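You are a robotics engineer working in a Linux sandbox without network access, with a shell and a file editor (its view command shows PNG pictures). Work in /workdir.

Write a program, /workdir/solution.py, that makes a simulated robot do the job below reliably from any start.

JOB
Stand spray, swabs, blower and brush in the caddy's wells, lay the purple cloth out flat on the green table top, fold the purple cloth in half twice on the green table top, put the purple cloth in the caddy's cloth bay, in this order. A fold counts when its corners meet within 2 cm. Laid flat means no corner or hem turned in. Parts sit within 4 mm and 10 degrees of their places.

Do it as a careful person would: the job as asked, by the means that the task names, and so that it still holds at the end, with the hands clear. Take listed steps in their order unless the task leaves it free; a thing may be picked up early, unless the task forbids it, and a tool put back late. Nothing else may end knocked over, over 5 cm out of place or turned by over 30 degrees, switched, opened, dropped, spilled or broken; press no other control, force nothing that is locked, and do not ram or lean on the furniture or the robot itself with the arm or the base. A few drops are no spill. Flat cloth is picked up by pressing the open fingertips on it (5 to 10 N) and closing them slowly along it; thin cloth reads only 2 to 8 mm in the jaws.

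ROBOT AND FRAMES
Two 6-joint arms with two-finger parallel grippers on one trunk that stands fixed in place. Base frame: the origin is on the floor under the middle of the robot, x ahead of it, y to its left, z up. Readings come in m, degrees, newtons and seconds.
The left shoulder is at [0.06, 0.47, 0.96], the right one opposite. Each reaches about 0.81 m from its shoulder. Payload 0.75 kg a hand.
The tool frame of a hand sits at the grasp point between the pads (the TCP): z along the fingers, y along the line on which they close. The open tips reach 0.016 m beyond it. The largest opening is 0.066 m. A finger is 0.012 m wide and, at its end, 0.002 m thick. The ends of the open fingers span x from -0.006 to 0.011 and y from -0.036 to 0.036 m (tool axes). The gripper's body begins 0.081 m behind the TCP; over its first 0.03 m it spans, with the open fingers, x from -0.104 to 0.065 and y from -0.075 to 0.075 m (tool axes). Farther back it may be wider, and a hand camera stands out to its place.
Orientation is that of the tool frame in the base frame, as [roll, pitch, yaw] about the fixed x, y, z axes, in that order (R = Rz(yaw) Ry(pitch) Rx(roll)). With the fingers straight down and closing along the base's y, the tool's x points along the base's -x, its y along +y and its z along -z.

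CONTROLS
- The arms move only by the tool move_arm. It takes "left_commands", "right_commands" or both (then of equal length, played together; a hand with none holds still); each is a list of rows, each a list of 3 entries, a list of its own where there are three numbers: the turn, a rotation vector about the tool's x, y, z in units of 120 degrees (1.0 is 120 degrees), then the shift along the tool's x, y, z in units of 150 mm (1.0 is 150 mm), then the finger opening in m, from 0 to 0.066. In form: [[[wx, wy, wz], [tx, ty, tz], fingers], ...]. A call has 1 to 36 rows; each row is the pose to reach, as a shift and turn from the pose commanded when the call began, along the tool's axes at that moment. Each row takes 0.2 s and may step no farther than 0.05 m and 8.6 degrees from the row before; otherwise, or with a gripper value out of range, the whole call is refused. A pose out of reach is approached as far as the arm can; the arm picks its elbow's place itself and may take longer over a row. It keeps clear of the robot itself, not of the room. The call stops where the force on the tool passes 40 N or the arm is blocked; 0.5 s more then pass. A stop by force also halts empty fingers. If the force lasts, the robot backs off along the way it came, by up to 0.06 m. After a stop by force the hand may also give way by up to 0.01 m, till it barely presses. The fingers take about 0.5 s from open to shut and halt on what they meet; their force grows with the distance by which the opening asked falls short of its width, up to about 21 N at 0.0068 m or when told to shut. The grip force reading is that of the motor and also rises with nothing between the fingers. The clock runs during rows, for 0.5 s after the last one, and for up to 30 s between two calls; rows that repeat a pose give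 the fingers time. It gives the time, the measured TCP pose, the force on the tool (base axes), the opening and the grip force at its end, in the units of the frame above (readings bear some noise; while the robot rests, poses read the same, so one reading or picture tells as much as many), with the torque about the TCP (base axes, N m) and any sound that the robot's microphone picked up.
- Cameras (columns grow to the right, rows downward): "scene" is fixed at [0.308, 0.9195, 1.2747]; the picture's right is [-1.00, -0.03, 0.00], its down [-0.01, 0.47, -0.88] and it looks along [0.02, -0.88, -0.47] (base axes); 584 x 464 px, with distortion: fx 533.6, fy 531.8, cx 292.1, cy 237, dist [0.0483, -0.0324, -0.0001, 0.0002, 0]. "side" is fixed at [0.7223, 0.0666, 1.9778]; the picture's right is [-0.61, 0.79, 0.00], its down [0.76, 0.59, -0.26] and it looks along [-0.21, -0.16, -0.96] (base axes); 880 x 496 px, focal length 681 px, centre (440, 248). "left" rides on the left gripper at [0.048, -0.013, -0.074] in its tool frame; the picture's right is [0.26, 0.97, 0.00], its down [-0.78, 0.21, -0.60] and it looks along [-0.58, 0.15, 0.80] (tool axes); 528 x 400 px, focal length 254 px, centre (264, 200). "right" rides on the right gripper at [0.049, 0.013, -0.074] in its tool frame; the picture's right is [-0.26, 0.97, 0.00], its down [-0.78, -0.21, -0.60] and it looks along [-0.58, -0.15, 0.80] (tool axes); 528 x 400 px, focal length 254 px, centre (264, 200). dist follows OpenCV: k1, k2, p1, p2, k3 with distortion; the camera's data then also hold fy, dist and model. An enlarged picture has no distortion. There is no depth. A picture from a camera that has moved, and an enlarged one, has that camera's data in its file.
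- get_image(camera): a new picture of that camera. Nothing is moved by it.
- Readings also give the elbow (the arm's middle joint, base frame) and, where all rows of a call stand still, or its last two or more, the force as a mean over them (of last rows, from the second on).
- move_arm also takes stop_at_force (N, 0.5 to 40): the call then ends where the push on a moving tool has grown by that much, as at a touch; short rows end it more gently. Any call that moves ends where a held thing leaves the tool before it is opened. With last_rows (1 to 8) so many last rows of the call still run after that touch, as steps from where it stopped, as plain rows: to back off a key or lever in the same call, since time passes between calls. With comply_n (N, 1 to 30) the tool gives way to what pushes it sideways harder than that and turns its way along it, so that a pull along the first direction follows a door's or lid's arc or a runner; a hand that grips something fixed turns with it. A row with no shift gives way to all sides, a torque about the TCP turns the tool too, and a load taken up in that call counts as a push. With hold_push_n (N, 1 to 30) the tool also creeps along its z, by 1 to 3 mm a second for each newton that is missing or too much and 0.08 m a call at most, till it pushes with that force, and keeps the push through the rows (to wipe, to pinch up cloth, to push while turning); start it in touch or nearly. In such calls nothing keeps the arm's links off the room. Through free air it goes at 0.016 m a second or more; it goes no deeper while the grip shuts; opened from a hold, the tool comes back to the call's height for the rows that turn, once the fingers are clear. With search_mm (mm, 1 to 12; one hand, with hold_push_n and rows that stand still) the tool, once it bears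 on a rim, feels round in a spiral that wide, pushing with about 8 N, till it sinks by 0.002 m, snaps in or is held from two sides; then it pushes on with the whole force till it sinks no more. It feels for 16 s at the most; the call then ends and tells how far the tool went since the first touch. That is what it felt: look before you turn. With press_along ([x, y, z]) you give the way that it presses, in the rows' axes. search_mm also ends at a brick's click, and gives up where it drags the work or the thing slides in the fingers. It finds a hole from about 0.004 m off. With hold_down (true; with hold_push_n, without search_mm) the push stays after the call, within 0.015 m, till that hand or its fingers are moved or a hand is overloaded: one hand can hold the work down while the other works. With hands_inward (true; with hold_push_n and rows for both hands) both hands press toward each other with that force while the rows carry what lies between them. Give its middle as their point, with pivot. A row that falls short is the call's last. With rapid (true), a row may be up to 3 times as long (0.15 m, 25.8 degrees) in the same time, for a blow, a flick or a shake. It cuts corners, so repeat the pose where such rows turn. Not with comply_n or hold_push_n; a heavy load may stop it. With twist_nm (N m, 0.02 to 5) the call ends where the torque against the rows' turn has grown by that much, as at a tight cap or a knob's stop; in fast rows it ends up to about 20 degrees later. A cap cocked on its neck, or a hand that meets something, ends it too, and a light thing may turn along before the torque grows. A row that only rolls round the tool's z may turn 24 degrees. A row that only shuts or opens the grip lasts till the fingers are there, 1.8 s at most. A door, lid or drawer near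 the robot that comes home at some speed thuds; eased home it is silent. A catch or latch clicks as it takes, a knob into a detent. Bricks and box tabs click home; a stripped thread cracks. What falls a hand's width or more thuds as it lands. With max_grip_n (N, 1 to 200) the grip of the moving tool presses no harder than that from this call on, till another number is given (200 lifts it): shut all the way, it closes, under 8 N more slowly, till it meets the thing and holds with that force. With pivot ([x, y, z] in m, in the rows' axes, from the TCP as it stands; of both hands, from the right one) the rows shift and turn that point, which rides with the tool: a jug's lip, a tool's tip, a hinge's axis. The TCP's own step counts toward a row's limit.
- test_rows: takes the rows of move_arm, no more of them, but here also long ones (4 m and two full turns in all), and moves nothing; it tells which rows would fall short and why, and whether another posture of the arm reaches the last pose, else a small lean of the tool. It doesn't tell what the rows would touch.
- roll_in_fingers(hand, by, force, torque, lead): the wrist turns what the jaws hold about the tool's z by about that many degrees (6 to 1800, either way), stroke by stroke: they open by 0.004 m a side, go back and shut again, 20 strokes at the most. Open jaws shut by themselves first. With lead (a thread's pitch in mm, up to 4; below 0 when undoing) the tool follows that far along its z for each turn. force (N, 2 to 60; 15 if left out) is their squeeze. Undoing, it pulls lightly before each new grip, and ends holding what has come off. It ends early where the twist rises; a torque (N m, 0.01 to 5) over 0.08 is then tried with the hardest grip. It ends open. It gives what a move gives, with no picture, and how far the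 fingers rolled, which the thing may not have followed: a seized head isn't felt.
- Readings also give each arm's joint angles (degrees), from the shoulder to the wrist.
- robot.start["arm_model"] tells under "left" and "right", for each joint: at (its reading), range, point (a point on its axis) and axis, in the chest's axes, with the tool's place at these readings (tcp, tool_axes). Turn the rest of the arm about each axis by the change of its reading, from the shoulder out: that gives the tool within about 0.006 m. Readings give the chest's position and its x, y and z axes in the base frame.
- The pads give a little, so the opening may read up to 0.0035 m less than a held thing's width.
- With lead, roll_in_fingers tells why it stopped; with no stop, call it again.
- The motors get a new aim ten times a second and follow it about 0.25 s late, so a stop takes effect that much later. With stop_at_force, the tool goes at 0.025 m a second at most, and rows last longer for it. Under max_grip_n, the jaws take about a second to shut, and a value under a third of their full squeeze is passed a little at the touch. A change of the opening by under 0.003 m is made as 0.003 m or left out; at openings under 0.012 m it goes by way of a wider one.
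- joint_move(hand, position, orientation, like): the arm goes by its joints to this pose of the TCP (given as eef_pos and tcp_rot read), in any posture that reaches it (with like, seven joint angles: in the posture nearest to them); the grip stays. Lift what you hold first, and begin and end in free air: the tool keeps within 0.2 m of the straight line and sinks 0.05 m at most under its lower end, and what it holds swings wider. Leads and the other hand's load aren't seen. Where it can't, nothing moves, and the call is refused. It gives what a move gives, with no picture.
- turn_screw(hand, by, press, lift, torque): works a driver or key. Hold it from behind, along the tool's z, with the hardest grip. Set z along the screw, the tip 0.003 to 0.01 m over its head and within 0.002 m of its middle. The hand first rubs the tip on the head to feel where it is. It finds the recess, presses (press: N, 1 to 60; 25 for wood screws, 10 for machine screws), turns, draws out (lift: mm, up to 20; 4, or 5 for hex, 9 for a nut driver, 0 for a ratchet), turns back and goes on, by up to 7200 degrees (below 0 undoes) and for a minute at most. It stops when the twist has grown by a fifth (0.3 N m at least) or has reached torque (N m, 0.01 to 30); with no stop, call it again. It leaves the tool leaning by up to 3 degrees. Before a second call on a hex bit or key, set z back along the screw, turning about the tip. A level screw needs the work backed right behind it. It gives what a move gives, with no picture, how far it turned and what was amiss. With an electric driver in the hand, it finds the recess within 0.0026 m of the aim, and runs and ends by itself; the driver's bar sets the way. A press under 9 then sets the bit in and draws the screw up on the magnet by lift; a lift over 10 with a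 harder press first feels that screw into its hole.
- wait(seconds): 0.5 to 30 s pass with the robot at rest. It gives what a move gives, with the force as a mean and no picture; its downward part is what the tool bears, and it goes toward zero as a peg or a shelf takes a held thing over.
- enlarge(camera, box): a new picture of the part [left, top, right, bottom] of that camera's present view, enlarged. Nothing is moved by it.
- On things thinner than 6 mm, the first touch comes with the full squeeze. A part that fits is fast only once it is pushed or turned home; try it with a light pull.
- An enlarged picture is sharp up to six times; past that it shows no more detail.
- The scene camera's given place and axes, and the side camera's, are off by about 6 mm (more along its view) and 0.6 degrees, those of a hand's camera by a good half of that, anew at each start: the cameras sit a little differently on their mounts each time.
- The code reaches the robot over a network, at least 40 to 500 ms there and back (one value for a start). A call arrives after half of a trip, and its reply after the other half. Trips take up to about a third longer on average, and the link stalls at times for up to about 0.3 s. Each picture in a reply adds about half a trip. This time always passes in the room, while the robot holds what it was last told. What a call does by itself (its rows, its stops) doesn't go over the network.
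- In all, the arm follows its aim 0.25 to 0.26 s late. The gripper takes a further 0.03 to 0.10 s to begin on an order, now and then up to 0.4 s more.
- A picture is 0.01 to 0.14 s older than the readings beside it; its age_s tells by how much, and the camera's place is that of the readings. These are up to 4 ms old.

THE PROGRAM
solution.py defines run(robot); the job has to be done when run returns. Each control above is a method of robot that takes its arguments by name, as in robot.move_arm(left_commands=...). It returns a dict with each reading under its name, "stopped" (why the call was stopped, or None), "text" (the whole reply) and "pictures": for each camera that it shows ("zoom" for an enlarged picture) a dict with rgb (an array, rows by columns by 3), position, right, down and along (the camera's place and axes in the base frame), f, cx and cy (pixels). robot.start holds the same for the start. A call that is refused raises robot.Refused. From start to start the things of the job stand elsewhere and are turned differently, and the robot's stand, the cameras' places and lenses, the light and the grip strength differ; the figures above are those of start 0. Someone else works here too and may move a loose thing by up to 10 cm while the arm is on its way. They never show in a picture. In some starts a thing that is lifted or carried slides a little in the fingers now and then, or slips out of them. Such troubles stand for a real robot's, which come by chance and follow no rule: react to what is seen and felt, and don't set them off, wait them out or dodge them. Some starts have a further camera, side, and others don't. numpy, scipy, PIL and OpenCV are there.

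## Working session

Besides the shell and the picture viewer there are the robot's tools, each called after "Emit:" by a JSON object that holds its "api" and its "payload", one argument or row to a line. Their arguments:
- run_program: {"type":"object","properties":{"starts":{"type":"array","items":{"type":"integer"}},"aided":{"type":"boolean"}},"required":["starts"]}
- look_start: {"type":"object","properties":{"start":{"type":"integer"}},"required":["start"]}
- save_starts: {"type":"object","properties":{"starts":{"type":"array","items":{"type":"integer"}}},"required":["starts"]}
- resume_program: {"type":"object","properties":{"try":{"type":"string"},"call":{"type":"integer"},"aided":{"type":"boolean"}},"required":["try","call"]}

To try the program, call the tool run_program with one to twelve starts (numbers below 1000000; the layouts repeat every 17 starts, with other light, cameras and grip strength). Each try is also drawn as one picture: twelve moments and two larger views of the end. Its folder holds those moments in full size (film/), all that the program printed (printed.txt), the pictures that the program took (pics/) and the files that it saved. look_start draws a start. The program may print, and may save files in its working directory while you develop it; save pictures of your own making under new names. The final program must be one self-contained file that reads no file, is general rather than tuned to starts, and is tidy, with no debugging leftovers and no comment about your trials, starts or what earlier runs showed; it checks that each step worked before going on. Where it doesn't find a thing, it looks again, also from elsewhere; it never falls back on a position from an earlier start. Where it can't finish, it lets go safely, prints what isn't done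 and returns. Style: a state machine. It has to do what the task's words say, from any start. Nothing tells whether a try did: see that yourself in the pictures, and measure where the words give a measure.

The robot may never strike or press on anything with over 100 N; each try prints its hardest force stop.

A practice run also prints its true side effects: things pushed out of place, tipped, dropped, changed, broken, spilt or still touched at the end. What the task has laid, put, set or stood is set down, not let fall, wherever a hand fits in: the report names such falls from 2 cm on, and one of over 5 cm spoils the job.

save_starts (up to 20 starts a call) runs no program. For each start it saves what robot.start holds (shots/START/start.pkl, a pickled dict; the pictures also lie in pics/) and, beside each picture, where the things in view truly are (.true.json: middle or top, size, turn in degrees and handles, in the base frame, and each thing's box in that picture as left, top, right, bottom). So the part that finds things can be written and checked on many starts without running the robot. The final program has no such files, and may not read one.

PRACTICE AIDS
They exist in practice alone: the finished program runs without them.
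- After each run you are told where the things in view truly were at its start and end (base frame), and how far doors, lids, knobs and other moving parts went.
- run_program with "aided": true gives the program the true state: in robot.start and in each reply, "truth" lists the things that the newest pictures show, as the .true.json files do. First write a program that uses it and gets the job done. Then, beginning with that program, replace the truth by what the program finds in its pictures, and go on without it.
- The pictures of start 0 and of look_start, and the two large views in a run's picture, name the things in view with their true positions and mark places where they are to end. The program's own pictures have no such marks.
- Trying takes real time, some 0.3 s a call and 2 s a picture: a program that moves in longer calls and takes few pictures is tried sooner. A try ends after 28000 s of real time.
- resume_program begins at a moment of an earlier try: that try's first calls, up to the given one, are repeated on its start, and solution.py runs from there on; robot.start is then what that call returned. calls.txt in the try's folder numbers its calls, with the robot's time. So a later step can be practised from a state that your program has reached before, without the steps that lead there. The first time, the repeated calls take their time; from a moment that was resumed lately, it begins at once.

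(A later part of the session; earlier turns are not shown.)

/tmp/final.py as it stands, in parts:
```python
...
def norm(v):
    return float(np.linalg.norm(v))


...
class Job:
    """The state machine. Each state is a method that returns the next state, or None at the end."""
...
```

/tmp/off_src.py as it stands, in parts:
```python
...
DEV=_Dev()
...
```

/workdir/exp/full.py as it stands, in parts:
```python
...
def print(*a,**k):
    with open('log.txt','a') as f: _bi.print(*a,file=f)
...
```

Emit:
{"api": "run_program", "payload": {
  "starts": [85,86,88,89,90,91,92,95,96,97,98,99],
  "aided": false
}}

```text
start 85: the program ran to its end; ended at 737 s after 415 calls; force stops 0; side effects: none; picture: runs/097_start85/film.png
truly, at the start (base frame, m): blue spray bottle middle [0.383, 0.363, 0.79], turned -73.0 degrees; white swab pot middle [0.384, 0.099, 0.777], turned -104.0 degrees; red dust blower middle [0.397, 0.283, 0.794], turned -102.0 degrees; dusting brush middle [0.426, -0.048, 0.793], turned -92.0 degrees; purple cloth middle [0.571, -0.291, 0.756], its own corners [[0.569, -0.184, 0.741], [0.54, -0.269, 0.741], [0.559, -0.428, 0.741], [0.637, -0.219, 0.741]], 25% lying open; green table top top [0.586, -0.108, 0.74], turned 90.0 degrees; caddy's cloth bay top [0.55, 0.126, 0.744], turned -90.0 degrees; yellow cleaning caddy middle [0.55, 0.19, 0.753], turned -90.0 degrees
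truly, at the end (base frame, m): blue spray bottle middle [0.624, 0.326, 0.794], turned -54.0 degrees; white swab pot middle [0.575, 0.326, 0.781], turned -71.0 degrees; red dust blower middle [0.52, 0.325, 0.798], turned -105.0 degrees; dusting brush middle [0.469, 0.325, 0.797], turned -42.0 degrees; purple cloth middle [0.531, 0.138, 0.749], its own corners [[0.635, 0.1, 0.747], [0.476, 0.174, 0.761], [0.619, 0.066, 0.753], [0.621, 0.079, 0.745]], 25% lying open; green table top top [0.586, -0.108, 0.74], turned 90.0 degrees; caddy's cloth bay top [0.549, 0.127, 0.744], turned -90.0 degrees; yellow cleaning caddy middle [0.548, 0.191, 0.753], turned -90.0 degrees
spread t 193 real 6 ([242.0, 119.0, 225.0, 169.0], [69.0, 20.0, 4.0, 1.0])
spread t 221 real 8 ([224.0, 119.0, 241.0, 165.0], [56.0, 17.0, 6.0, -0.0])
spread t 255 real 9 ([264.0, 180.0, 262.0, 132.0], [19.0, 69.0, 4.0, -1.0])
spread t 356 real 17 ([274.0, 273.0, 330.0, 284.0], [-1.0, 6.0, 3.0, 16.0])
spread t 379 real 18 ([261.0, 274.0, 332.0, 308.0], [-6.0, 3.0, 0.0, 21.0])
fold_once t 468 real 23 ([305.0, 309.0, 308.0, 311.0], [-0.0, -0.0, 3.0, 3.0])
fold_again t 544 real 27 ([154.0, 312.0, 154.0, 316.0], [4.0, -2.0, -2.0, 1.0])
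stow t 639 real 33 ([154.0, 151.0, 158.0, 166.0], [4.0, 8.0, 0.0, 5.0])
check_wells t 721 real 40 ([167.0, 151.0, 149.0, 157.0], [11.0, 4.0, 6.0, 5.0])
finish t 734 real 40 ([167.0, 151.0, 149.0, 157.0], [11.0, 4.0, 6.0, 5.0])

start 86: the program ran to its end; ended at 842 s after 631 calls; force stops 0; side effects: none; picture: runs/097_start86/film.png
truly, at the start (base frame, m): blue spray bottle middle [0.306, 0.267, 0.79], turned 93.0 degrees; white swab pot middle [0.324, 0.344, 0.777], turned 157.0 degrees; red dust blower middle [0.342, 0.102, 0.794], turned -179.0 degrees; dusting brush middle [0.364, -0.125, 0.793], turned 58.0 degrees; purple cloth middle [0.583, -0.287, 0.755], its own corners [[0.62, -0.194, 0.741], [0.562, -0.253, 0.741], [0.531, -0.408, 0.741], [0.672, -0.253, 0.741]], 24% lying open; green table top top [0.537, -0.158, 0.74], turned 90.0 degrees; caddy's cloth bay top [0.5, 0.076, 0.744], turned -90.0 degrees; yellow cleaning caddy middle [0.5, 0.14, 0.753], turned -90.0 degrees
truly, at the end (base frame, m): blue spray bottle middle [0.527, 0.312, 0.794], turned 157.0 degrees; white swab pot middle [0.48, 0.302, 0.781], turned 174.0 degrees; red dust blower middle [0.337, 0.206, 0.767], turned -169.0 degrees; dusting brush middle [0.31, -0.005, 0.793], turned 137.0 degrees; purple cloth middle [0.583, -0.287, 0.755], its own corners [[0.62, -0.194, 0.741], [0.562, -0.253, 0.741], [0.531, -0.408, 0.741], [0.672, -0.253, 0.741]], 24% lying open; green table top top [0.537, -0.158, 0.74], turned 90.0 degrees; caddy's cloth bay top [0.486, 0.101, 0.744], turned -80.0 degrees; yellow cleaning caddy middle [0.475, 0.165, 0.753], turned -80.0 degrees
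trouble: the left hand was stopped on its way (the left hand fell short)
giving up: there is no place to put the brush down
finish t 834 real 28 
not done: the brush is not in its well; the cloth is not folded twice; the cloth is not in its bay

start 88: the program ran to its end; ended at 1073 s after 578 calls; force stops 0; side effects: none; picture: runs/097_start88/film.png
truly, at the start (base frame, m): blue spray bottle middle [0.345, 0.308, 0.79], turned 56.0 degrees; white swab pot middle [0.314, 0.147, 0.777], turned -174.0 degrees; red dust blower middle [0.334, 0.236, 0.794], turned -68.0 degrees; dusting brush middle [0.306, 0.041, 0.793], turned -149.0 degrees; purple cloth middle [0.588, -0.215, 0.753], its own corners [[0.579, -0.1, 0.75], [0.541, -0.179, 0.741], [0.562, -0.341, 0.741], [0.681, -0.206, 0.741]], 24% lying open; green table top top [0.536, -0.108, 0.74], turned 90.0 degrees; caddy's cloth bay top [0.5, 0.126, 0.744], turned -90.0 degrees; yellow cleaning caddy middle [0.5, 0.19, 0.753], turned -90.0 degrees
truly, at the end (base frame, m): blue spray bottle middle [0.577, 0.324, 0.794], turned 100.0 degrees; white swab pot middle [0.527, 0.324, 0.781], turned -138.0 degrees; red dust blower middle [0.471, 0.324, 0.798], turned -48.0 degrees; dusting brush middle [0.421, 0.324, 0.797], turned -95.0 degrees; purple cloth middle [0.49, 0.115, 0.749], its own corners [[0.546, 0.028, 0.745], [0.545, 0.042, 0.745], [0.55, 0.029, 0.754], [0.554, 0.041, 0.759]], 24% lying open; green table top top [0.536, -0.108, 0.74], turned 90.0 degrees; caddy's cloth bay top [0.5, 0.125, 0.744], turned -90.0 degrees; yellow cleaning caddy middle [0.5, 0.19, 0.753], turned -90.0 degrees
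spread t 205 real 7 ([259.0, 165.0, 226.0, 150.0], [34.0, 73.0, 12.0, 7.0])
spread t 230 real 8 ([265.0, 191.0, 220.0, 145.0], [24.0, 101.0, 8.0, 10.0])
spread t 255 real 10 ([176.0, 183.0, 221.0, 139.0], [19.0, 1.0, 11.0, 20.0])
spread t 338 real 15 ([267.0, 307.0, 223.0, 316.0], [46.0, 10.0, -3.0, -0.0])
smooth t 419 real 21 ([307.0, 309.0, 288.0, 315.0], [33.0, 13.0, 5.0, 4.0])
smooth t 451 real 22 ([301.0, 316.0, 290.0, 306.0], [21.0, 14.0, 10.0, 1.0])
smooth t 484 real 23 ([301.0, 314.0, 290.0, 306.0], [22.0, 14.0, 11.0, 1.0])
spread t 508 real 24 ([307.0, 303.0, 280.0, 309.0], [22.0, 2.0, 6.0, 3.0])
smooth t 595 real 29 ([303.0, 308.0, 311.0, 316.0], [2.0, 0.0, 3.0, 9.0])
fold_once t 626 real 30 ([306.0, 308.0, 308.0, 316.0], [3.0, 1.0, 2.0, 6.0])
trouble: a hand got no proper hold of the cloth
spread t 689 real 33 ([305.0, 284.0, 315.0, 314.0], [4.0, 1.0, 1.0, 9.0])
smooth t 769 real 38 ([311.0, 315.0, 308.0, 313.0], [9.0, 1.0, 3.0, 1.0])
fold_once t 793 real 39 ([308.0, 312.0, 308.0, 312.0], [8.0, 1.0, 2.0, 3.0])
fold_again t 870 real 43 ([320.0, 156.0, 318.0, 139.0], [1.0, 1.0, 8.0, 2.0])
stow t 968 real 50 ([160.0, 159.0, 160.0, 156.0], [4.0, 3.0, 4.0, 4.0])
check_wells t 1064 real 57 ([152.0, 160.0, 147.0, 154.0], [5.0, 5.0, 3.0, 3.0])
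finish t 1071 real 57 ([152.0, 160.0, 147.0, 154.0], [5.0, 5.0, 3.0, 3.0])

start 89: the program ran to its end; ended at 1275 s after 574 calls; force stops 0; side effects: none; picture: runs/097_start89/film.png
truly, at the start (base frame, m): blue spray bottle middle [0.47, 0.416, 0.79], turned 52.0 degrees; white swab pot middle [0.353, 0.114, 0.777], turned -89.0 degrees; red dust blower middle [0.34, -0.086, 0.794], turned 46.0 degrees; dusting brush middle [0.345, 0.265, 0.793], turned 165.0 degrees; purple cloth middle [0.505, -0.21, 0.756], its own corners [[0.49, -0.1, 0.741], [0.473, -0.185, 0.74], [0.472, -0.333, 0.741], [0.578, -0.175, 0.741]], 21% lying open; green table top top [0.537, -0.108, 0.74], turned 90.0 degrees; caddy's cloth bay top [0.5, 0.126, 0.744], turned -90.0 degrees; yellow cleaning caddy middle [0.5, 0.19, 0.753], turned -90.0 degrees
truly, at the end (base frame, m): blue spray bottle middle [0.577, 0.325, 0.794], turned 44.0 degrees; white swab pot middle [0.528, 0.326, 0.781], turned -86.0 degrees; red dust blower middle [0.472, 0.325, 0.798], turned 90.0 degrees; dusting brush middle [0.421, 0.325, 0.797], turned 166.0 degrees; purple cloth middle [0.482, -0.164, 0.742], its own corners [[0.33, -0.007, 0.749], [0.623, -0.067, 0.741], [0.635, -0.319, 0.742], [0.332, -0.316, 0.741]], 94% lying open; green table top top [0.537, -0.108, 0.74], turned 90.0 degrees; caddy's cloth bay top [0.5, 0.126, 0.744], turned -90.0 degrees; yellow cleaning caddy middle [0.5, 0.191, 0.753], turned -90.0 degrees
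spread t 237 real 7 ([164.0, 218.0, 211.0, 174.0], [14.0, -2.0, 116.0, 6.0])
spread t 266 real 9 ([263.0, 158.0, 202.0, 132.0], [51.0, 52.0, 13.0, 6.0])
spread t 292 real 10 ([262.0, 161.0, 199.0, 140.0], [57.0, 56.0, 15.0, 10.0])
smooth t 404 real 19 ([311.0, 306.0, 292.0, 304.0], [17.0, 2.0, -3.0, 4.0])
smooth t 437 real 20 ([307.0, 306.0, 296.0, 306.0], [11.0, 1.0, -2.0, 6.0])
smooth t 470 real 21 ([302.0, 306.0, 300.0, 306.0], [10.0, 2.0, -3.0, 9.0])
spread t 503 real 22 ([303.0, 307.0, 300.0, 304.0], [10.0, 2.0, -2.0, 9.0])
spread t 539 real 23 ([307.0, 306.0, 294.0, 309.0], [14.0, 2.0, -2.0, 6.0])
fold_once t 598 real 25 ([306.0, 308.0, 311.0, 297.0], [7.0, 4.0, -1.0, 7.0])
fold_again t 679 real 29 ([152.0, 314.0, 155.0, 312.0], [5.0, -3.0, -0.0, -1.0])
spread t 789 real 35 ([161.0, 157.0, 169.0, 152.0], [4.0, 2.0, 4.0, 5.0])
spread t 870 real 41 ([243.0, 225.0, 362.0, 307.0], [22.0, 12.0, 7.0, 102.0])
spread t 958 real 46 ([239.0, 285.0, 246.0, 253.0], [7.0, 27.0, 3.0, 4.0])
spread t 1054 real 52 ([267.0, 249.0, 268.0, 215.0], [6.0, 5.0, 3.0, 12.0])
spread t 1082 real 53 ([267.0, 251.0, 272.0, 212.0], [6.0, 4.0, 4.0, 11.0])
spread t 1173 real 58 ([255.0, 315.0, 214.0, 312.0], [10.0, 3.0, 3.0, 5.0])
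smooth t 1271 real 63 ([304.0, 311.0, 307.0, 311.0], [1.0, 25.0, 2.0, 7.0])
giving up: the practice time is over
finish t 1271 real 63 ([304.0, 311.0, 307.0, 311.0], [1.0, 25.0, 2.0, 7.0])
not done: the cloth is not folded twice; the cloth is not in its bay

start 90: the program ran to its end; ended at 834 s after 463 calls; force stops 0; side effects: none; picture: runs/097_start90/film.png
truly, at the start (base frame, m): blue spray bottle middle [0.35, 0.376, 0.79], turned -92.0 degrees; white swab pot middle [0.451, -0.05, 0.777], turned 40.0 degrees; red dust blower middle [0.332, 0.161, 0.794], turned 61.0 degrees; dusting brush middle [0.315, 0.068, 0.793], turned 55.0 degrees; purple cloth middle [0.552, -0.198, 0.757], its own corners [[0.536, -0.084, 0.741], [0.509, -0.178, 0.74], [0.552, -0.324, 0.741], [0.595, -0.147, 0.741]], 22% lying open; green table top top [0.537, -0.108, 0.74], turned 90.0 degrees; caddy's cloth bay top [0.5, 0.126, 0.744], turned -90.0 degrees; yellow cleaning caddy middle [0.5, 0.19, 0.753], turned -90.0 degrees
truly, at the end (base frame, m): blue spray bottle middle [0.577, 0.326, 0.794], turned -90.0 degrees; white swab pot middle [0.528, 0.327, 0.781], turned 76.0 degrees; red dust blower middle [0.471, 0.326, 0.798], turned 90.0 degrees; dusting brush middle [0.422, 0.326, 0.797], turned 105.0 degrees; purple cloth middle [0.486, 0.108, 0.749], its own corners [[0.553, 0.042, 0.745], [0.556, 0.029, 0.756], [0.568, 0.033, 0.756], [0.537, 0.032, 0.745]], 25% lying open; green table top top [0.537, -0.108, 0.74], turned 90.0 degrees; caddy's cloth bay top [0.5, 0.127, 0.744], turned -90.0 degrees; yellow cleaning caddy middle [0.5, 0.192, 0.753], turned -90.0 degrees
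spread t 223 real 8 ([256.0, 156.0, 204.0, 98.0], [13.0, 49.0, 13.0, -0.0])
spread t 252 real 10 ([241.0, 145.0, 211.0, 119.0], [26.0, 33.0, 13.0, -1.0])
spread t 279 real 11 ([246.0, 135.0, 213.0, 133.0], [37.0, 26.0, 15.0, -1.0])
spread t 304 real 12 ([240.0, 138.0, 242.0, 125.0], [24.0, 24.0, 13.0, -0.0])
spread t 397 real 19 ([322.0, 261.0, 286.0, 293.0], [18.0, 43.0, -2.0, 5.0])
spread t 482 real 24 ([263.0, 315.0, 284.0, 312.0], [13.0, 3.0, 5.0, 2.0])
fold_once t 569 real 29 ([307.0, 311.0, 304.0, 313.0], [5.0, 2.0, -2.0, 6.0])
fold_again t 652 real 34 ([153.0, 320.0, 156.0, 313.0], [7.0, -0.0, -1.0, 2.0])
stow t 739 real 39 ([163.0, 159.0, 160.0, 162.0], [7.0, 2.0, 2.0, 1.0])
check_wells t 818 real 46 ([158.0, 163.0, 158.0, 153.0], [3.0, 2.0, 4.0, 3.0])
finish t 832 real 46 ([158.0, 163.0, 158.0, 153.0], [3.0, 2.0, 4.0, 3.0])

start 91: the program ran to its end; ended at 1137 s after 617 calls; force stops 0; side effects: cc cloth on the floor; picture: runs/097_start91/film.png
truly, at the start (base frame, m): blue spray bottle middle [0.308, 0.324, 0.79], turned -14.0 degrees; white swab pot middle [0.31, -0.099, 0.777], turned -27.0 degrees; red dust blower middle [0.258, 0.215, 0.794], turned 77.0 degrees; dusting brush middle [0.27, 0.0, 0.793], turned 87.0 degrees; purple cloth middle [0.443, -0.366, 0.759], its own corners [[0.427, -0.244, 0.741], [0.413, -0.341, 0.741], [0.442, -0.511, 0.741], [0.493, -0.34, 0.741]], 21% lying open; green table top top [0.486, -0.158, 0.74], turned 90.0 degrees; caddy's cloth bay top [0.45, 0.076, 0.744], turned -90.0 degrees; yellow cleaning caddy middle [0.45, 0.14, 0.753], turned -90.0 degrees
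truly, at the end (base frame, m): blue spray bottle middle [0.528, 0.279, 0.794], turned -7.0 degrees; white swab pot middle [0.479, 0.279, 0.781], turned 58.0 degrees; red dust blower middle [0.421, 0.28, 0.798], turned 115.0 degrees; dusting brush middle [0.372, 0.28, 0.797], turned 150.0 degrees; purple cloth middle [0.274, -0.205, 0.012], its own corners [[0.45, -0.233, 0.001], [0.211, -0.066, 0.058], [0.233, -0.071, 0.011], [0.23, -0.297, 0.001]], 44% lying open; green table top top [0.486, -0.158, 0.74], turned 90.0 degrees; caddy's cloth bay top [0.45, 0.081, 0.744], turned -90.0 degrees; yellow cleaning caddy middle [0.451, 0.146, 0.753], turned -90.0 degrees
spread t 212 real 7 ([262.0, 75.0, 241.0, 119.0], [33.0, 2.0, 6.0, 0.0])
spread t 244 real 9 ([276.0, 106.0, 245.0, 136.0], [44.0, 15.0, 9.0, -0.0])
spread t 344 real 16 ([319.0, 326.0, 269.0, 246.0], [22.0, 11.0, 13.0, 2.0])
fold_once t 462 real 23 ([308.0, 313.0, 311.0, 310.0], [6.0, 2.0, 5.0, -1.0])
fold_again t 539 real 27 ([158.0, 317.0, 152.0, 317.0], [6.0, -0.0, -2.0, 2.0])
spread t 664 real 35 ([167.0, 160.0, 168.0, 154.0], [5.0, 4.0, 6.0, 3.0])
spread t 746 real 43 ([169.0, 280.0, 111.0, 282.0], [78.0, 4.0, 2.0, 6.0])
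spread t 773 real 44 ([126.0, 292.0, 151.0, 266.0], [32.0, -0.0, 7.0, 1.0])
spread t 863 real 51 ([151.0, 300.0, 169.0, 303.0], [0.0, 2.0, 11.0, 8.0])
spread t 891 real 52 ([148.0, 327.0, 179.0, 289.0], [-2.0, 4.0, 26.0, 1.0])
trouble: the cloth is not to be seen
trouble: the cloth is not to be seen
trouble: the cloth is not to be seen
trouble: the cloth is not to be seen
trouble: the cloth is not to be seen
trouble: the cloth is not to be seen
trouble: the cloth is not to be seen
trouble: the cloth is not to be seen
trouble: the cloth is not to be seen
trouble: the cloth is not to be seen
trouble: the cloth is not to be seen
trouble: the cloth is not to be seen
giving up: too many tries to recover
finish t 1130 real 66 ([148.0, 327.0, 179.0, 289.0], [-2.0, 4.0, 26.0, 1.0])
not done: the cloth is not folded twice; the cloth is not in its bay

start 92: the program ran to its end; ended at 1129 s after 543 calls; force stops 0; side effects: none; picture: runs/097_start92/film.png
truly, at the start (base frame, m): blue spray bottle middle [0.285, 0.325, 0.79], turned -148.0 degrees; white swab pot middle [0.269, 0.172, 0.777], turned -81.0 degrees; red dust blower middle [0.289, 0.252, 0.794], turned -107.0 degrees; dusting brush middle [0.397, -0.101, 0.793], turned 140.0 degrees; purple cloth middle [0.426, -0.286, 0.757], its own corners [[0.453, -0.18, 0.741], [0.405, -0.267, 0.74], [0.349, -0.389, 0.741], [0.497, -0.272, 0.741]], 21% lying open; green table top top [0.487, -0.108, 0.74], turned 90.0 degrees; caddy's cloth bay top [0.45, 0.126, 0.744], turned -90.0 degrees; yellow cleaning caddy middle [0.45, 0.19, 0.753], turned -90.0 degrees
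truly, at the end (base frame, m): blue spray bottle middle [0.527, 0.327, 0.794], turned -118.0 degrees; white swab pot middle [0.478, 0.327, 0.781], turned -45.0 degrees; red dust blower middle [0.421, 0.326, 0.798], turned -86.0 degrees; dusting brush middle [0.37, 0.327, 0.797], turned -170.0 degrees; purple cloth middle [0.425, -0.174, 0.742], its own corners [[0.563, -0.011, 0.748], [0.255, -0.042, 0.746], [0.288, -0.287, 0.742], [0.593, -0.31, 0.741]], 89% lying open; green table top top [0.487, -0.108, 0.74], turned 90.0 degrees; caddy's cloth bay top [0.451, 0.128, 0.744], turned -90.0 degrees; yellow cleaning caddy middle [0.451, 0.192, 0.753], turned -90.0 degrees
spread t 247 real 8 ([106.0, 206.0, 154.0, 255.0], [16.0, 12.0, 1.0, 60.0])
spread t 277 real 10 ([169.0, 217.0, 110.0, 259.0], [70.0, 10.0, 0.0, 18.0])
spread t 359 real 16 ([171.0, 153.0, 237.0, 167.0], [6.0, 8.0, 27.0, 95.0])
spread t 385 real 17 ([157.0, 208.0, 145.0, 187.0], [8.0, 50.0, 34.0, 1.0])
spread t 481 real 25 ([263.0, 263.0, 247.0, 208.0], [112.0, 30.0, 4.0, 4.0])
spread t 573 real 32 ([309.0, 155.0, 281.0, 262.0], [18.0, -1.0, 6.0, 4.0])
smooth t 670 real 38 ([285.0, 309.0, 290.0, 307.0], [18.0, 20.0, 4.0, 1.0])
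smooth t 700 real 39 ([282.0, 311.0, 292.0, 303.0], [16.0, 21.0, 5.0, 3.0])
smooth t 722 real 39 ([288.0, 302.0, 290.0, 307.0], [19.0, 22.0, 4.0, 1.0])
spread t 758 real 41 ([278.0, 303.0, 291.0, 308.0], [20.0, 22.0, 5.0, 1.0])
spread t 861 real 47 ([307.0, 323.0, 310.0, 270.0], [3.0, 20.0, 4.0, 6.0])
spread t 945 real 52 ([267.0, 314.0, 316.0, 313.0], [6.0, -3.0, 8.0, 4.0])
spread t 1034 real 57 ([309.0, 316.0, 308.0, 265.0], [-0.0, 7.0, 3.0, 3.0])
spread t 1124 real 62 ([297.0, 310.0, 270.0, 313.0], [-2.0, 4.0, 1.0, 4.0])
giving up: the practice time is over
finish t 1124 real 62 ([297.0, 310.0, 270.0, 313.0], [-2.0, 4.0, 1.0, 4.0])
not done: the cloth is not folded twice; the cloth is not in its bay

start 95: the program ran to its end; ended at 1139 s after 549 calls; force stops 0; side effects: none; picture: runs/097_start95/film.png
truly, at the start (base frame, m): blue spray bottle middle [0.339, 0.039, 0.79], turned -131.0 degrees; white swab pot middle [0.328, 0.124, 0.777], turned -54.0 degrees; red dust blower middle [0.325, 0.372, 0.794], turned 102.0 degrees; dusting brush middle [0.35, 0.262, 0.793], turned 43.0 degrees; purple cloth middle [0.547, -0.225, 0.762], its own corners [[0.535, -0.107, 0.741], [0.516, -0.201, 0.741], [0.536, -0.353, 0.741], [0.583, -0.186, 0.741]], 19% lying open; green table top top [0.536, -0.108, 0.74], turned 90.0 degrees; caddy's cloth bay top [0.5, 0.126, 0.744], turned -90.0 degrees; yellow cleaning caddy middle [0.5, 0.19, 0.753], turned -90.0 degrees
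truly, at the end (base frame, m): blue spray bottle middle [0.577, 0.325, 0.794], turned -95.0 degrees; white swab pot middle [0.528, 0.325, 0.781], turned -19.0 degrees; red dust blower middle [0.471, 0.325, 0.798], turned 102.0 degrees; dusting brush middle [0.422, 0.326, 0.797], turned 57.0 degrees; purple cloth middle [0.565, -0.185, 0.746], its own corners [[0.567, -0.358, 0.749], [0.412, -0.111, 0.741], [0.538, -0.022, 0.747], [0.575, -0.308, 0.771]], 46% lying open; green table top top [0.536, -0.108, 0.74], turned 90.0 degrees; caddy's cloth bay top [0.499, 0.126, 0.744], turned -90.0 degrees; yellow cleaning caddy middle [0.499, 0.191, 0.753], turned -90.0 degrees
spread t 218 real 7 ([263.0, 82.0, 214.0, 129.0], [49.0, -2.0, 10.0, 3.0])
spread t 246 real 9 ([266.0, 138.0, 214.0, 104.0], [31.0, 20.0, 15.0, 1.0])
spread t 273 real 10 ([256.0, 111.0, 223.0, 100.0], [26.0, 2.0, 12.0, 0.0])
smooth t 372 real 17 ([309.0, 307.0, 301.0, 302.0], [16.0, 30.0, 2.0, 4.0])
smooth t 403 real 18 ([307.0, 307.0, 301.0, 304.0], [25.0, 29.0, 2.0, 3.0])
smooth t 429 real 19 ([308.0, 304.0, 314.0, 302.0], [6.0, 3.0, -0.0, 9.0])
fold_once t 457 real 20 ([309.0, 305.0, 312.0, 300.0], [7.0, 3.0, 1.0, 8.0])
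fold_again t 528 real 24 ([144.0, 316.0, 150.0, 319.0], [8.0, -5.0, -1.0, 1.0])
spread t 629 real 31 ([160.0, 153.0, 150.0, 176.0], [4.0, 7.0, 4.0, 6.0])
spread t 710 real 37 ([312.0, 199.0, 233.0, 149.0], [7.0, 139.0, -0.0, 24.0])
spread t 742 real 38 ([310.0, 204.0, 236.0, 145.0], [3.0, 139.0, 0.0, 25.0])
spread t 823 real 45 ([150.0, 275.0, 118.0, 289.0], [53.0, 15.0, 15.0, 24.0])
spread t 850 real 46 ([149.0, 271.0, 132.0, 320.0], [70.0, 8.0, 21.0, 22.0])
spread t 924 real 51 ([73.0, 271.0, 173.0, 230.0], [1.0, 10.0, 20.0, 54.0])
spread t 1010 real 57 ([112.0, 251.0, 181.0, 271.0], [8.0, 18.0, 22.0, 79.0])
spread t 1040 real 58 ([281.0, 157.0, 237.0, 137.0], [34.0, 6.0, 37.0, -5.0])
spread t 1134 real 64 ([268.0, 223.0, 293.0, 167.0], [49.0, 1.0, 4.0, 1.0])
giving up: the practice time is over
finish t 1134 real 64 ([268.0, 223.0, 293.0, 167.0], [49.0, 1.0, 4.0, 1.0])
not done: the cloth is not folded twice; the cloth is not in its bay

start 96: the program ran to its end; ended at 823 s after 454 calls; force stops 0; side effects: none; picture: runs/097_start96/film.png
truly, at the start (base frame, m): blue spray bottle middle [0.338, 0.325, 0.79], turned -48.0 degrees; white swab pot middle [0.332, 0.181, 0.777], turned 66.0 degrees; red dust blower middle [0.379, -0.07, 0.794], turned -85.0 degrees; dusting brush middle [0.318, 0.401, 0.793], turned 159.0 degrees; purple cloth middle [0.555, -0.207, 0.755], its own corners [[0.555, -0.087, 0.741], [0.498, -0.162, 0.741], [0.531, -0.348, 0.745], [0.63, -0.185, 0.741]], 26% lying open; green table top top [0.536, -0.108, 0.74], turned 90.0 degrees; caddy's cloth bay top [0.5, 0.126, 0.744], turned -90.0 degrees; yellow cleaning caddy middle [0.5, 0.19, 0.753], turned -90.0 degrees
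truly, at the end (base frame, m): blue spray bottle middle [0.576, 0.325, 0.794], turned -111.0 degrees; white swab pot middle [0.527, 0.325, 0.781], turned 112.0 degrees; red dust blower middle [0.47, 0.325, 0.798], turned -46.0 degrees; dusting brush middle [0.42, 0.325, 0.797], turned 167.0 degrees; purple cloth middle [0.486, 0.109, 0.749], its own corners [[0.539, 0.026, 0.745], [0.552, 0.032, 0.746], [0.569, 0.031, 0.745], [0.528, 0.024, 0.748]], 26% lying open; green table top top [0.536, -0.108, 0.74], turned 90.0 degrees; caddy's cloth bay top [0.5, 0.126, 0.744], turned -90.0 degrees; yellow cleaning caddy middle [0.5, 0.191, 0.753], turned -90.0 degrees
spread t 233 real 8 ([284.0, 176.0, 237.0, 116.0], [15.0, 77.0, 2.0, 0.0])
spread t 261 real 9 ([286.0, 154.0, 272.0, 151.0], [17.0, 52.0, 0.0, 15.0])
spread t 284 real 10 ([291.0, 210.0, 273.0, 155.0], [27.0, 75.0, 14.0, -0.0])
spread t 318 real 11 ([313.0, 133.0, 283.0, 202.0], [54.0, 17.0, 9.0, -1.0])
spread t 341 real 12 ([332.0, 139.0, 292.0, 210.0], [55.0, 28.0, 12.0, -0.0])
spread t 423 real 18 ([315.0, 316.0, 307.0, 243.0], [4.0, -0.0, 13.0, 1.0])
fold_once t 517 real 23 ([309.0, 311.0, 306.0, 313.0], [1.0, 3.0, 1.0, 2.0])
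fold_again t 595 real 27 ([156.0, 318.0, 153.0, 314.0], [4.0, -1.0, 0.0, 1.0])
stow t 725 real 38 ([155.0, 162.0, 162.0, 161.0], [4.0, 9.0, 3.0, 3.0])
check_wells t 810 real 45 ([160.0, 148.0, 165.0, 170.0], [5.0, 3.0, 3.0, 14.0])
finish t 821 real 46 ([160.0, 148.0, 165.0, 170.0], [5.0, 3.0, 3.0, 14.0])

start 97: the program ran to its end; ended at 1214 s after 597 calls; force stops 0; side effects: none; picture: runs/097_start97/film.png
truly, at the start (base frame, m): blue spray bottle middle [0.259, 0.268, 0.79], turned -91.0 degrees; white swab pot middle [0.282, 0.407, 0.777], turned -134.0 degrees; red dust blower middle [0.296, 0.2, 0.794], turned 79.0 degrees; dusting brush middle [0.423, -0.036, 0.793], turned 76.0 degrees; purple cloth middle [0.48, -0.183, 0.756], its own corners [[0.473, -0.072, 0.741], [0.448, -0.149, 0.741], [0.43, -0.322, 0.745], [0.561, -0.164, 0.741]], 24% lying open; green table top top [0.486, -0.108, 0.74], turned 90.0 degrees; caddy's cloth bay top [0.45, 0.126, 0.744], turned -90.0 degrees; yellow cleaning caddy middle [0.45, 0.19, 0.753], turned -90.0 degrees
truly, at the end (base frame, m): blue spray bottle middle [0.527, 0.325, 0.794], turned -33.0 degrees; white swab pot middle [0.476, 0.325, 0.781], turned -101.0 degrees; red dust blower middle [0.421, 0.325, 0.798], turned 91.0 degrees; dusting brush middle [0.371, 0.325, 0.797], turned 120.0 degrees; purple cloth middle [0.446, 0.124, 0.75], its own corners [[0.51, 0.048, 0.755], [0.512, 0.057, 0.745], [0.514, 0.043, 0.755], [0.53, 0.074, 0.75]], 26% lying open; green table top top [0.486, -0.108, 0.74], turned 90.0 degrees; caddy's cloth bay top [0.45, 0.126, 0.744], turned -90.0 degrees; yellow cleaning caddy middle [0.45, 0.191, 0.753], turned -90.0 degrees
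spread t 225 real 7 ([249.0, 196.0, 233.0, 145.0], [22.0, 100.0, 3.0, 4.0])
spread t 251 real 9 ([252.0, 200.0, 232.0, 144.0], [23.0, 99.0, 3.0, 8.0])
spread t 278 real 10 ([248.0, 196.0, 232.0, 145.0], [24.0, 94.0, 3.0, 9.0])
spread t 305 real 11 ([272.0, 194.0, 226.0, 145.0], [43.0, 89.0, 4.0, 2.0])
spread t 380 real 16 ([161.0, 267.0, 161.0, 259.0], [1.0, -14.0, -8.0, 81.0])
spread t 405 real 17 ([219.0, 265.0, 334.0, 291.0], [19.0, 18.0, 65.0, 62.0])
spread t 438 real 18 ([300.0, 334.0, 239.0, 265.0], [34.0, 94.0, 8.0, 8.0])
spread t 470 real 20 ([321.0, 278.0, 239.0, 342.0], [109.0, 38.0, 6.0, 4.0])
spread t 544 real 25 ([130.0, 211.0, 162.0, 252.0], [8.0, 11.0, 30.0, 35.0])
spread t 569 real 26 ([149.0, 249.0, 178.0, 292.0], [6.0, 35.0, 44.0, 31.0])
spread t 593 real 27 ([199.0, 253.0, 184.0, 294.0], [9.0, 39.0, 46.0, 31.0])
spread t 688 real 34 ([179.0, 361.0, 185.0, 323.0], [4.0, 62.0, 3.0, 12.0])
spread t 719 real 35 ([314.0, 196.0, 307.0, 213.0], [9.0, -12.0, -1.0, 15.0])
spread t 743 real 36 ([314.0, 237.0, 308.0, 212.0], [6.0, -10.0, -0.0, 15.0])
spread t 834 real 41 ([314.0, 285.0, 312.0, 269.0], [2.0, 2.0, 5.0, 11.0])
smooth t 916 real 46 ([308.0, 313.0, 308.0, 313.0], [9.0, 1.0, 1.0, 5.0])
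fold_once t 939 real 47 ([304.0, 314.0, 309.0, 311.0], [7.0, 1.0, 2.0, 5.0])
fold_again t 1027 real 51 ([141.0, 310.0, 160.0, 315.0], [2.0, -1.0, 1.0, 8.0])
stow t 1125 real 57 ([153.0, 155.0, 165.0, 162.0], [1.0, -1.0, 1.0, 9.0])
check_wells t 1205 real 64 ([166.0, 155.0, 156.0, 156.0], [11.0, 4.0, 1.0, -0.0])
finish t 1212 real 64 ([166.0, 155.0, 156.0, 156.0], [11.0, 4.0, 1.0, -0.0])

start 98: the program ran to its end; ended at 1114 s after 619 calls; force stops 0; side effects: none; picture: runs/097_start98/film.png
truly, at the start (base frame, m): blue spray bottle middle [0.382, 0.377, 0.79], turned 169.0 degrees; white swab pot middle [0.385, 0.173, 0.777], turned -86.0 degrees; red dust blower middle [0.37, 0.273, 0.794], turned -161.0 degrees; dusting brush middle [0.379, 0.096, 0.793], turned 105.0 degrees; purple cloth middle [0.568, -0.193, 0.757], its own corners [[0.556, -0.079, 0.741], [0.543, -0.155, 0.741], [0.522, -0.302, 0.741], [0.628, -0.169, 0.741]], 22% lying open; green table top top [0.586, -0.108, 0.74], turned 90.0 degrees; caddy's cloth bay top [0.55, 0.126, 0.744], turned -90.0 degrees; yellow cleaning caddy middle [0.55, 0.19, 0.753], turned -90.0 degrees
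truly, at the end (base frame, m): blue spray bottle middle [0.627, 0.324, 0.794], turned 171.0 degrees; white swab pot middle [0.578, 0.324, 0.781], turned -60.0 degrees; red dust blower middle [0.522, 0.324, 0.798], turned -147.0 degrees; dusting brush middle [0.471, 0.325, 0.797], turned 134.0 degrees; purple cloth middle [0.535, 0.115, 0.752], its own corners [[0.55, 0.029, 0.745], [0.555, 0.038, 0.745], [0.58, 0.038, 0.756], [0.59, 0.046, 0.752]], 22% lying open; green table top top [0.586, -0.108, 0.74], turned 90.0 degrees; caddy's cloth bay top [0.55, 0.126, 0.744], turned -90.0 degrees; yellow cleaning caddy middle [0.55, 0.19, 0.753], turned -90.0 degrees
spread t 194 real 6 ([272.0, 184.0, 206.0, 108.0], [31.0, 87.0, 14.0, -2.0])
spread t 220 real 8 ([171.0, 196.0, 225.0, 154.0], [13.0, -3.0, 87.0, 22.0])
spread t 306 real 14 ([318.0, 307.0, 296.0, 310.0], [60.0, 48.0, 5.0, 11.0])
spread t 337 real 15 ([316.0, 297.0, 299.0, 314.0], [65.0, 45.0, 5.0, 12.0])
spread t 370 real 16 ([308.0, 304.0, 304.0, 313.0], [62.0, 27.0, 11.0, 9.0])
spread t 459 real 22 ([262.0, 313.0, 243.0, 307.0], [6.0, 2.0, 4.0, -5.0])
spread t 489 real 23 ([263.0, 306.0, 250.0, 308.0], [11.0, 1.0, 5.0, -1.0])
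smooth t 574 real 29 ([311.0, 317.0, 303.0, 307.0], [3.0, 12.0, 3.0, 1.0])
smooth t 629 real 31 ([309.0, 313.0, 311.0, 299.0], [3.0, 8.0, 4.0, 1.0])
smooth t 659 real 32 ([308.0, 307.0, 316.0, 305.0], [2.0, 8.0, 4.0, 4.0])
fold_once t 710 real 33 ([309.0, 315.0, 312.0, 298.0], [2.0, 9.0, 4.0, 2.0])
fold_again t 800 real 38 ([146.0, 318.0, 154.0, 312.0], [1.0, -1.0, -1.0, 1.0])
stow t 888 real 44 ([157.0, 155.0, 160.0, 161.0], [2.0, 4.0, 1.0, 5.0])
trouble: a hand got no proper hold of the cloth
stow t 991 real 52 ([158.0, 155.0, 152.0, 155.0], [2.0, 2.0, 3.0, 2.0])
giving up: too many tries to put the cloth in the bay
finish t 1108 real 67 ([158.0, 155.0, 152.0, 155.0], [2.0, 2.0, 3.0, 2.0])
not done: the cloth is not in its bay

start 99: the program ran to its end; ended at 1146 s after 602 calls; force stops 0; side effects: none; picture: runs/097_start99/film.png
truly, at the start (base frame, m): blue spray bottle middle [0.241, 0.327, 0.79], turned 9.0 degrees; white swab pot middle [0.23, 0.119, 0.777], turned -56.0 degrees; red dust blower middle [0.229, 0.233, 0.794], turned 4.0 degrees; dusting brush middle [0.227, -0.075, 0.793], turned -28.0 degrees; purple cloth middle [0.395, -0.216, 0.754], its own corners [[0.383, -0.095, 0.741], [0.348, -0.18, 0.74], [0.341, -0.326, 0.741], [0.454, -0.198, 0.741]], 26% lying open; green table top top [0.436, -0.108, 0.74], turned 90.0 degrees; caddy's cloth bay top [0.4, 0.126, 0.744], turned -90.0 degrees; yellow cleaning caddy middle [0.4, 0.19, 0.753], turned -90.0 degrees
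truly, at the end (base frame, m): blue spray bottle middle [0.476, 0.325, 0.794], turned -3.0 degrees; white swab pot middle [0.426, 0.324, 0.781], turned -55.0 degrees; red dust blower middle [0.371, 0.324, 0.798], turned -13.0 degrees; dusting brush middle [0.322, 0.324, 0.797], turned -29.0 degrees; purple cloth middle [0.448, -0.092, 0.744], its own corners [[0.516, -0.172, 0.751], [0.515, -0.168, 0.751], [0.496, -0.17, 0.756], [0.511, -0.175, 0.749]], 25% lying open; green table top top [0.436, -0.108, 0.74], turned 90.0 degrees; caddy's cloth bay top [0.4, 0.126, 0.744], turned -90.0 degrees; yellow cleaning caddy middle [0.4, 0.19, 0.753], turned -90.0 degrees
spread t 212 real 7 ([277.0, 106.0, 222.0, 135.0], [58.0, 15.0, 13.0, 0.0])
spread t 238 real 8 ([301.0, 104.0, 244.0, 153.0], [60.0, 14.0, 9.0, -3.0])
trouble: the cloth was not carried to the end (the left hand fell short)
spread t 305 real 13 ([203.0, 129.0, 220.0, 103.0], [2.0, 37.0, 1.0, 2.0])
spread t 328 real 14 ([212.0, 130.0, 225.0, 103.0], [1.0, 38.0, 1.0, 0.0])
spread t 353 real 16 ([218.0, 138.0, 224.0, 103.0], [0.0, 47.0, 1.0, 0.0])
spread t 437 real 23 ([127.0, 226.0, 131.0, 225.0], [38.0, 13.0, 68.0, 4.0])
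spread t 465 real 25 ([96.0, 184.0, 136.0, 201.0], [10.0, 0.0, 0.0, -20.0])
spread t 546 real 31 ([275.0, 167.0, 251.0, 200.0], [0.0, 20.0, 32.0, 10.0])
spread t 629 real 37 ([208.0, 338.0, 182.0, 313.0], [14.0, 63.0, 7.0, 11.0])
spread t 714 real 42 ([220.0, 284.0, 230.0, 294.0], [13.0, -1.0, 13.0, 2.0])
spread t 801 real 48 ([298.0, 262.0, 314.0, 271.0], [5.0, 6.0, 11.0, 2.0])
fold_once t 882 real 52 ([310.0, 311.0, 304.0, 311.0], [6.0, 3.0, 2.0, 8.0])
fold_again t 951 real 56 ([150.0, 318.0, 156.0, 316.0], [5.0, -0.0, 1.0, 7.0])
stow t 1048 real 62 ([159.0, 160.0, 159.0, 154.0], [2.0, 2.0, 5.0, 4.0])
giving up: the practice time is over
finish t 1138 real 71 ([159.0, 160.0, 159.0, 154.0], [2.0, 2.0, 5.0, 4.0])
not done: the cloth is not in its bay
```

```bash
cd /workdir; cp /tmp/final.py solution.py; python -c "import solution; print(solution.Job.TIME)"; diff /tmp/final.py runs/097_start88/solution.py | grep -c '^<'; grep -c "Practice\|DEV\|_BEGUN" solution.py; python - <<'E'
import numpy as np
C={85:[[0.635,0.1,0.747],[0.476,0.174,0.761],[0.619,0.066,0.753],[0.621,0.079,0.745]],
88:[[0.546,0.028,0.745],[0.545,0.042,0.745],[0.55,0.029,0.754],[0.554,0.041,0.759]],
90:[[0.553,0.042,0.745],[0.556,0.029,0.756],[0.568,0.033,0.756],[0.537,0.032,0.745]],
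96:[[0.539,0.026,0.745],[0.552,0.032,0.746],[0.569,0.031,0.745],[0.528,0.024,0.748]],
97:[[0.51,0.048,0.755],[0.512,0.057,0.745],[0.514,0.043,0.755],[0.53,0.074,0.75]],
98:[[0.55,0.029,0.745],[0.555,0.038,0.745],[0.58,0.038,0.756],[0.59,0.046,0.752]]}
for k,c in C.items():
    c=np.array(c); print(k,*(round(1e3*np.linalg.norm(c[:,None,:n]-c[:,:n],axis=2).max(),1) for n in (3,2)))
E
```

```text
4600
0
0
85 179.4 179.2
88 20.7 15.3
90 32.9 31.0
96 41.7 41.6
97 35.2 34.9
98 44.0 43.5
```

View /workdir/runs/097_start86/film.png

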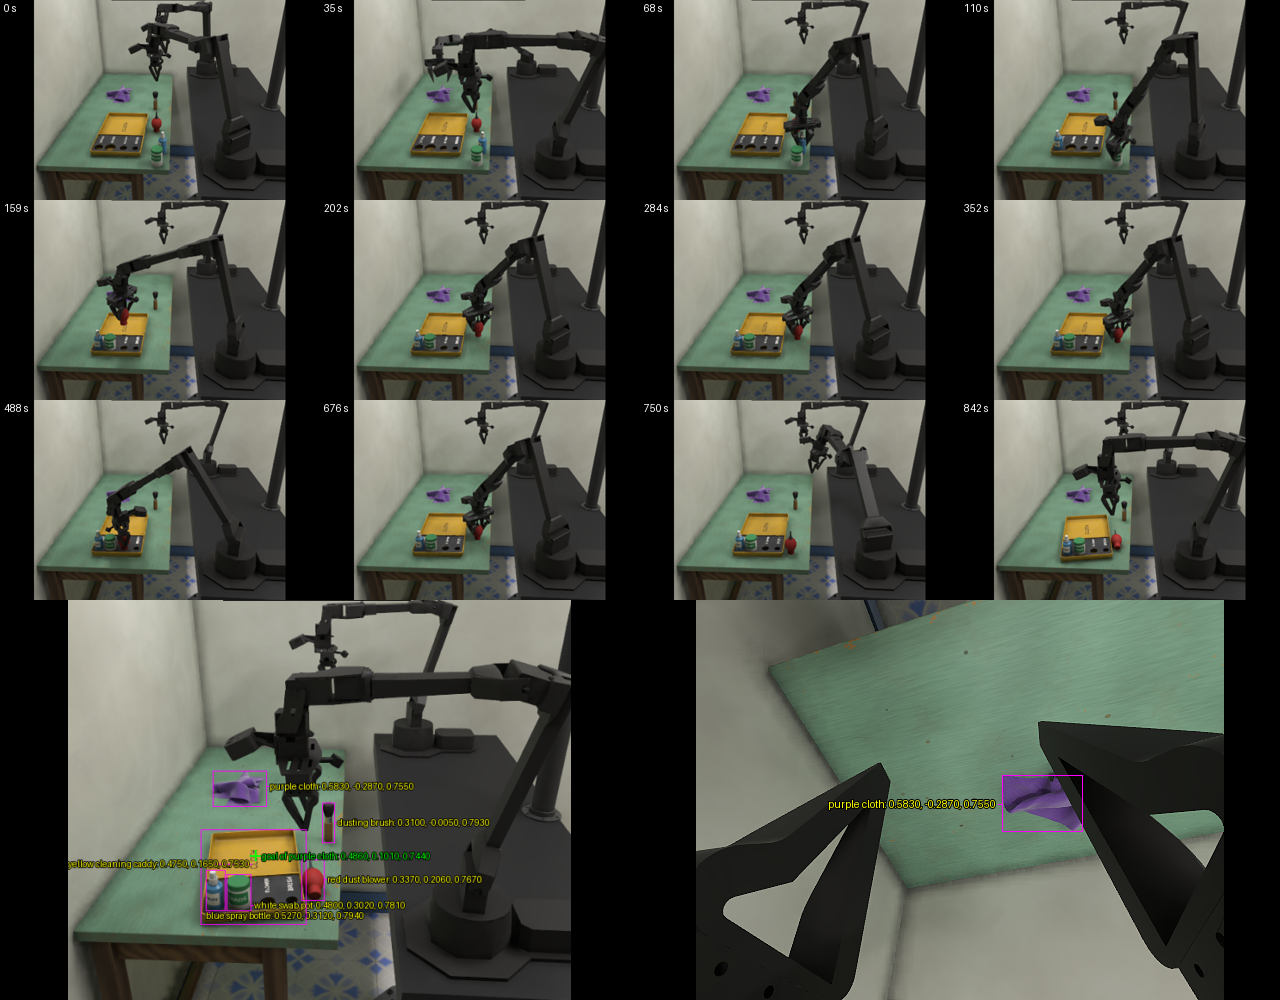

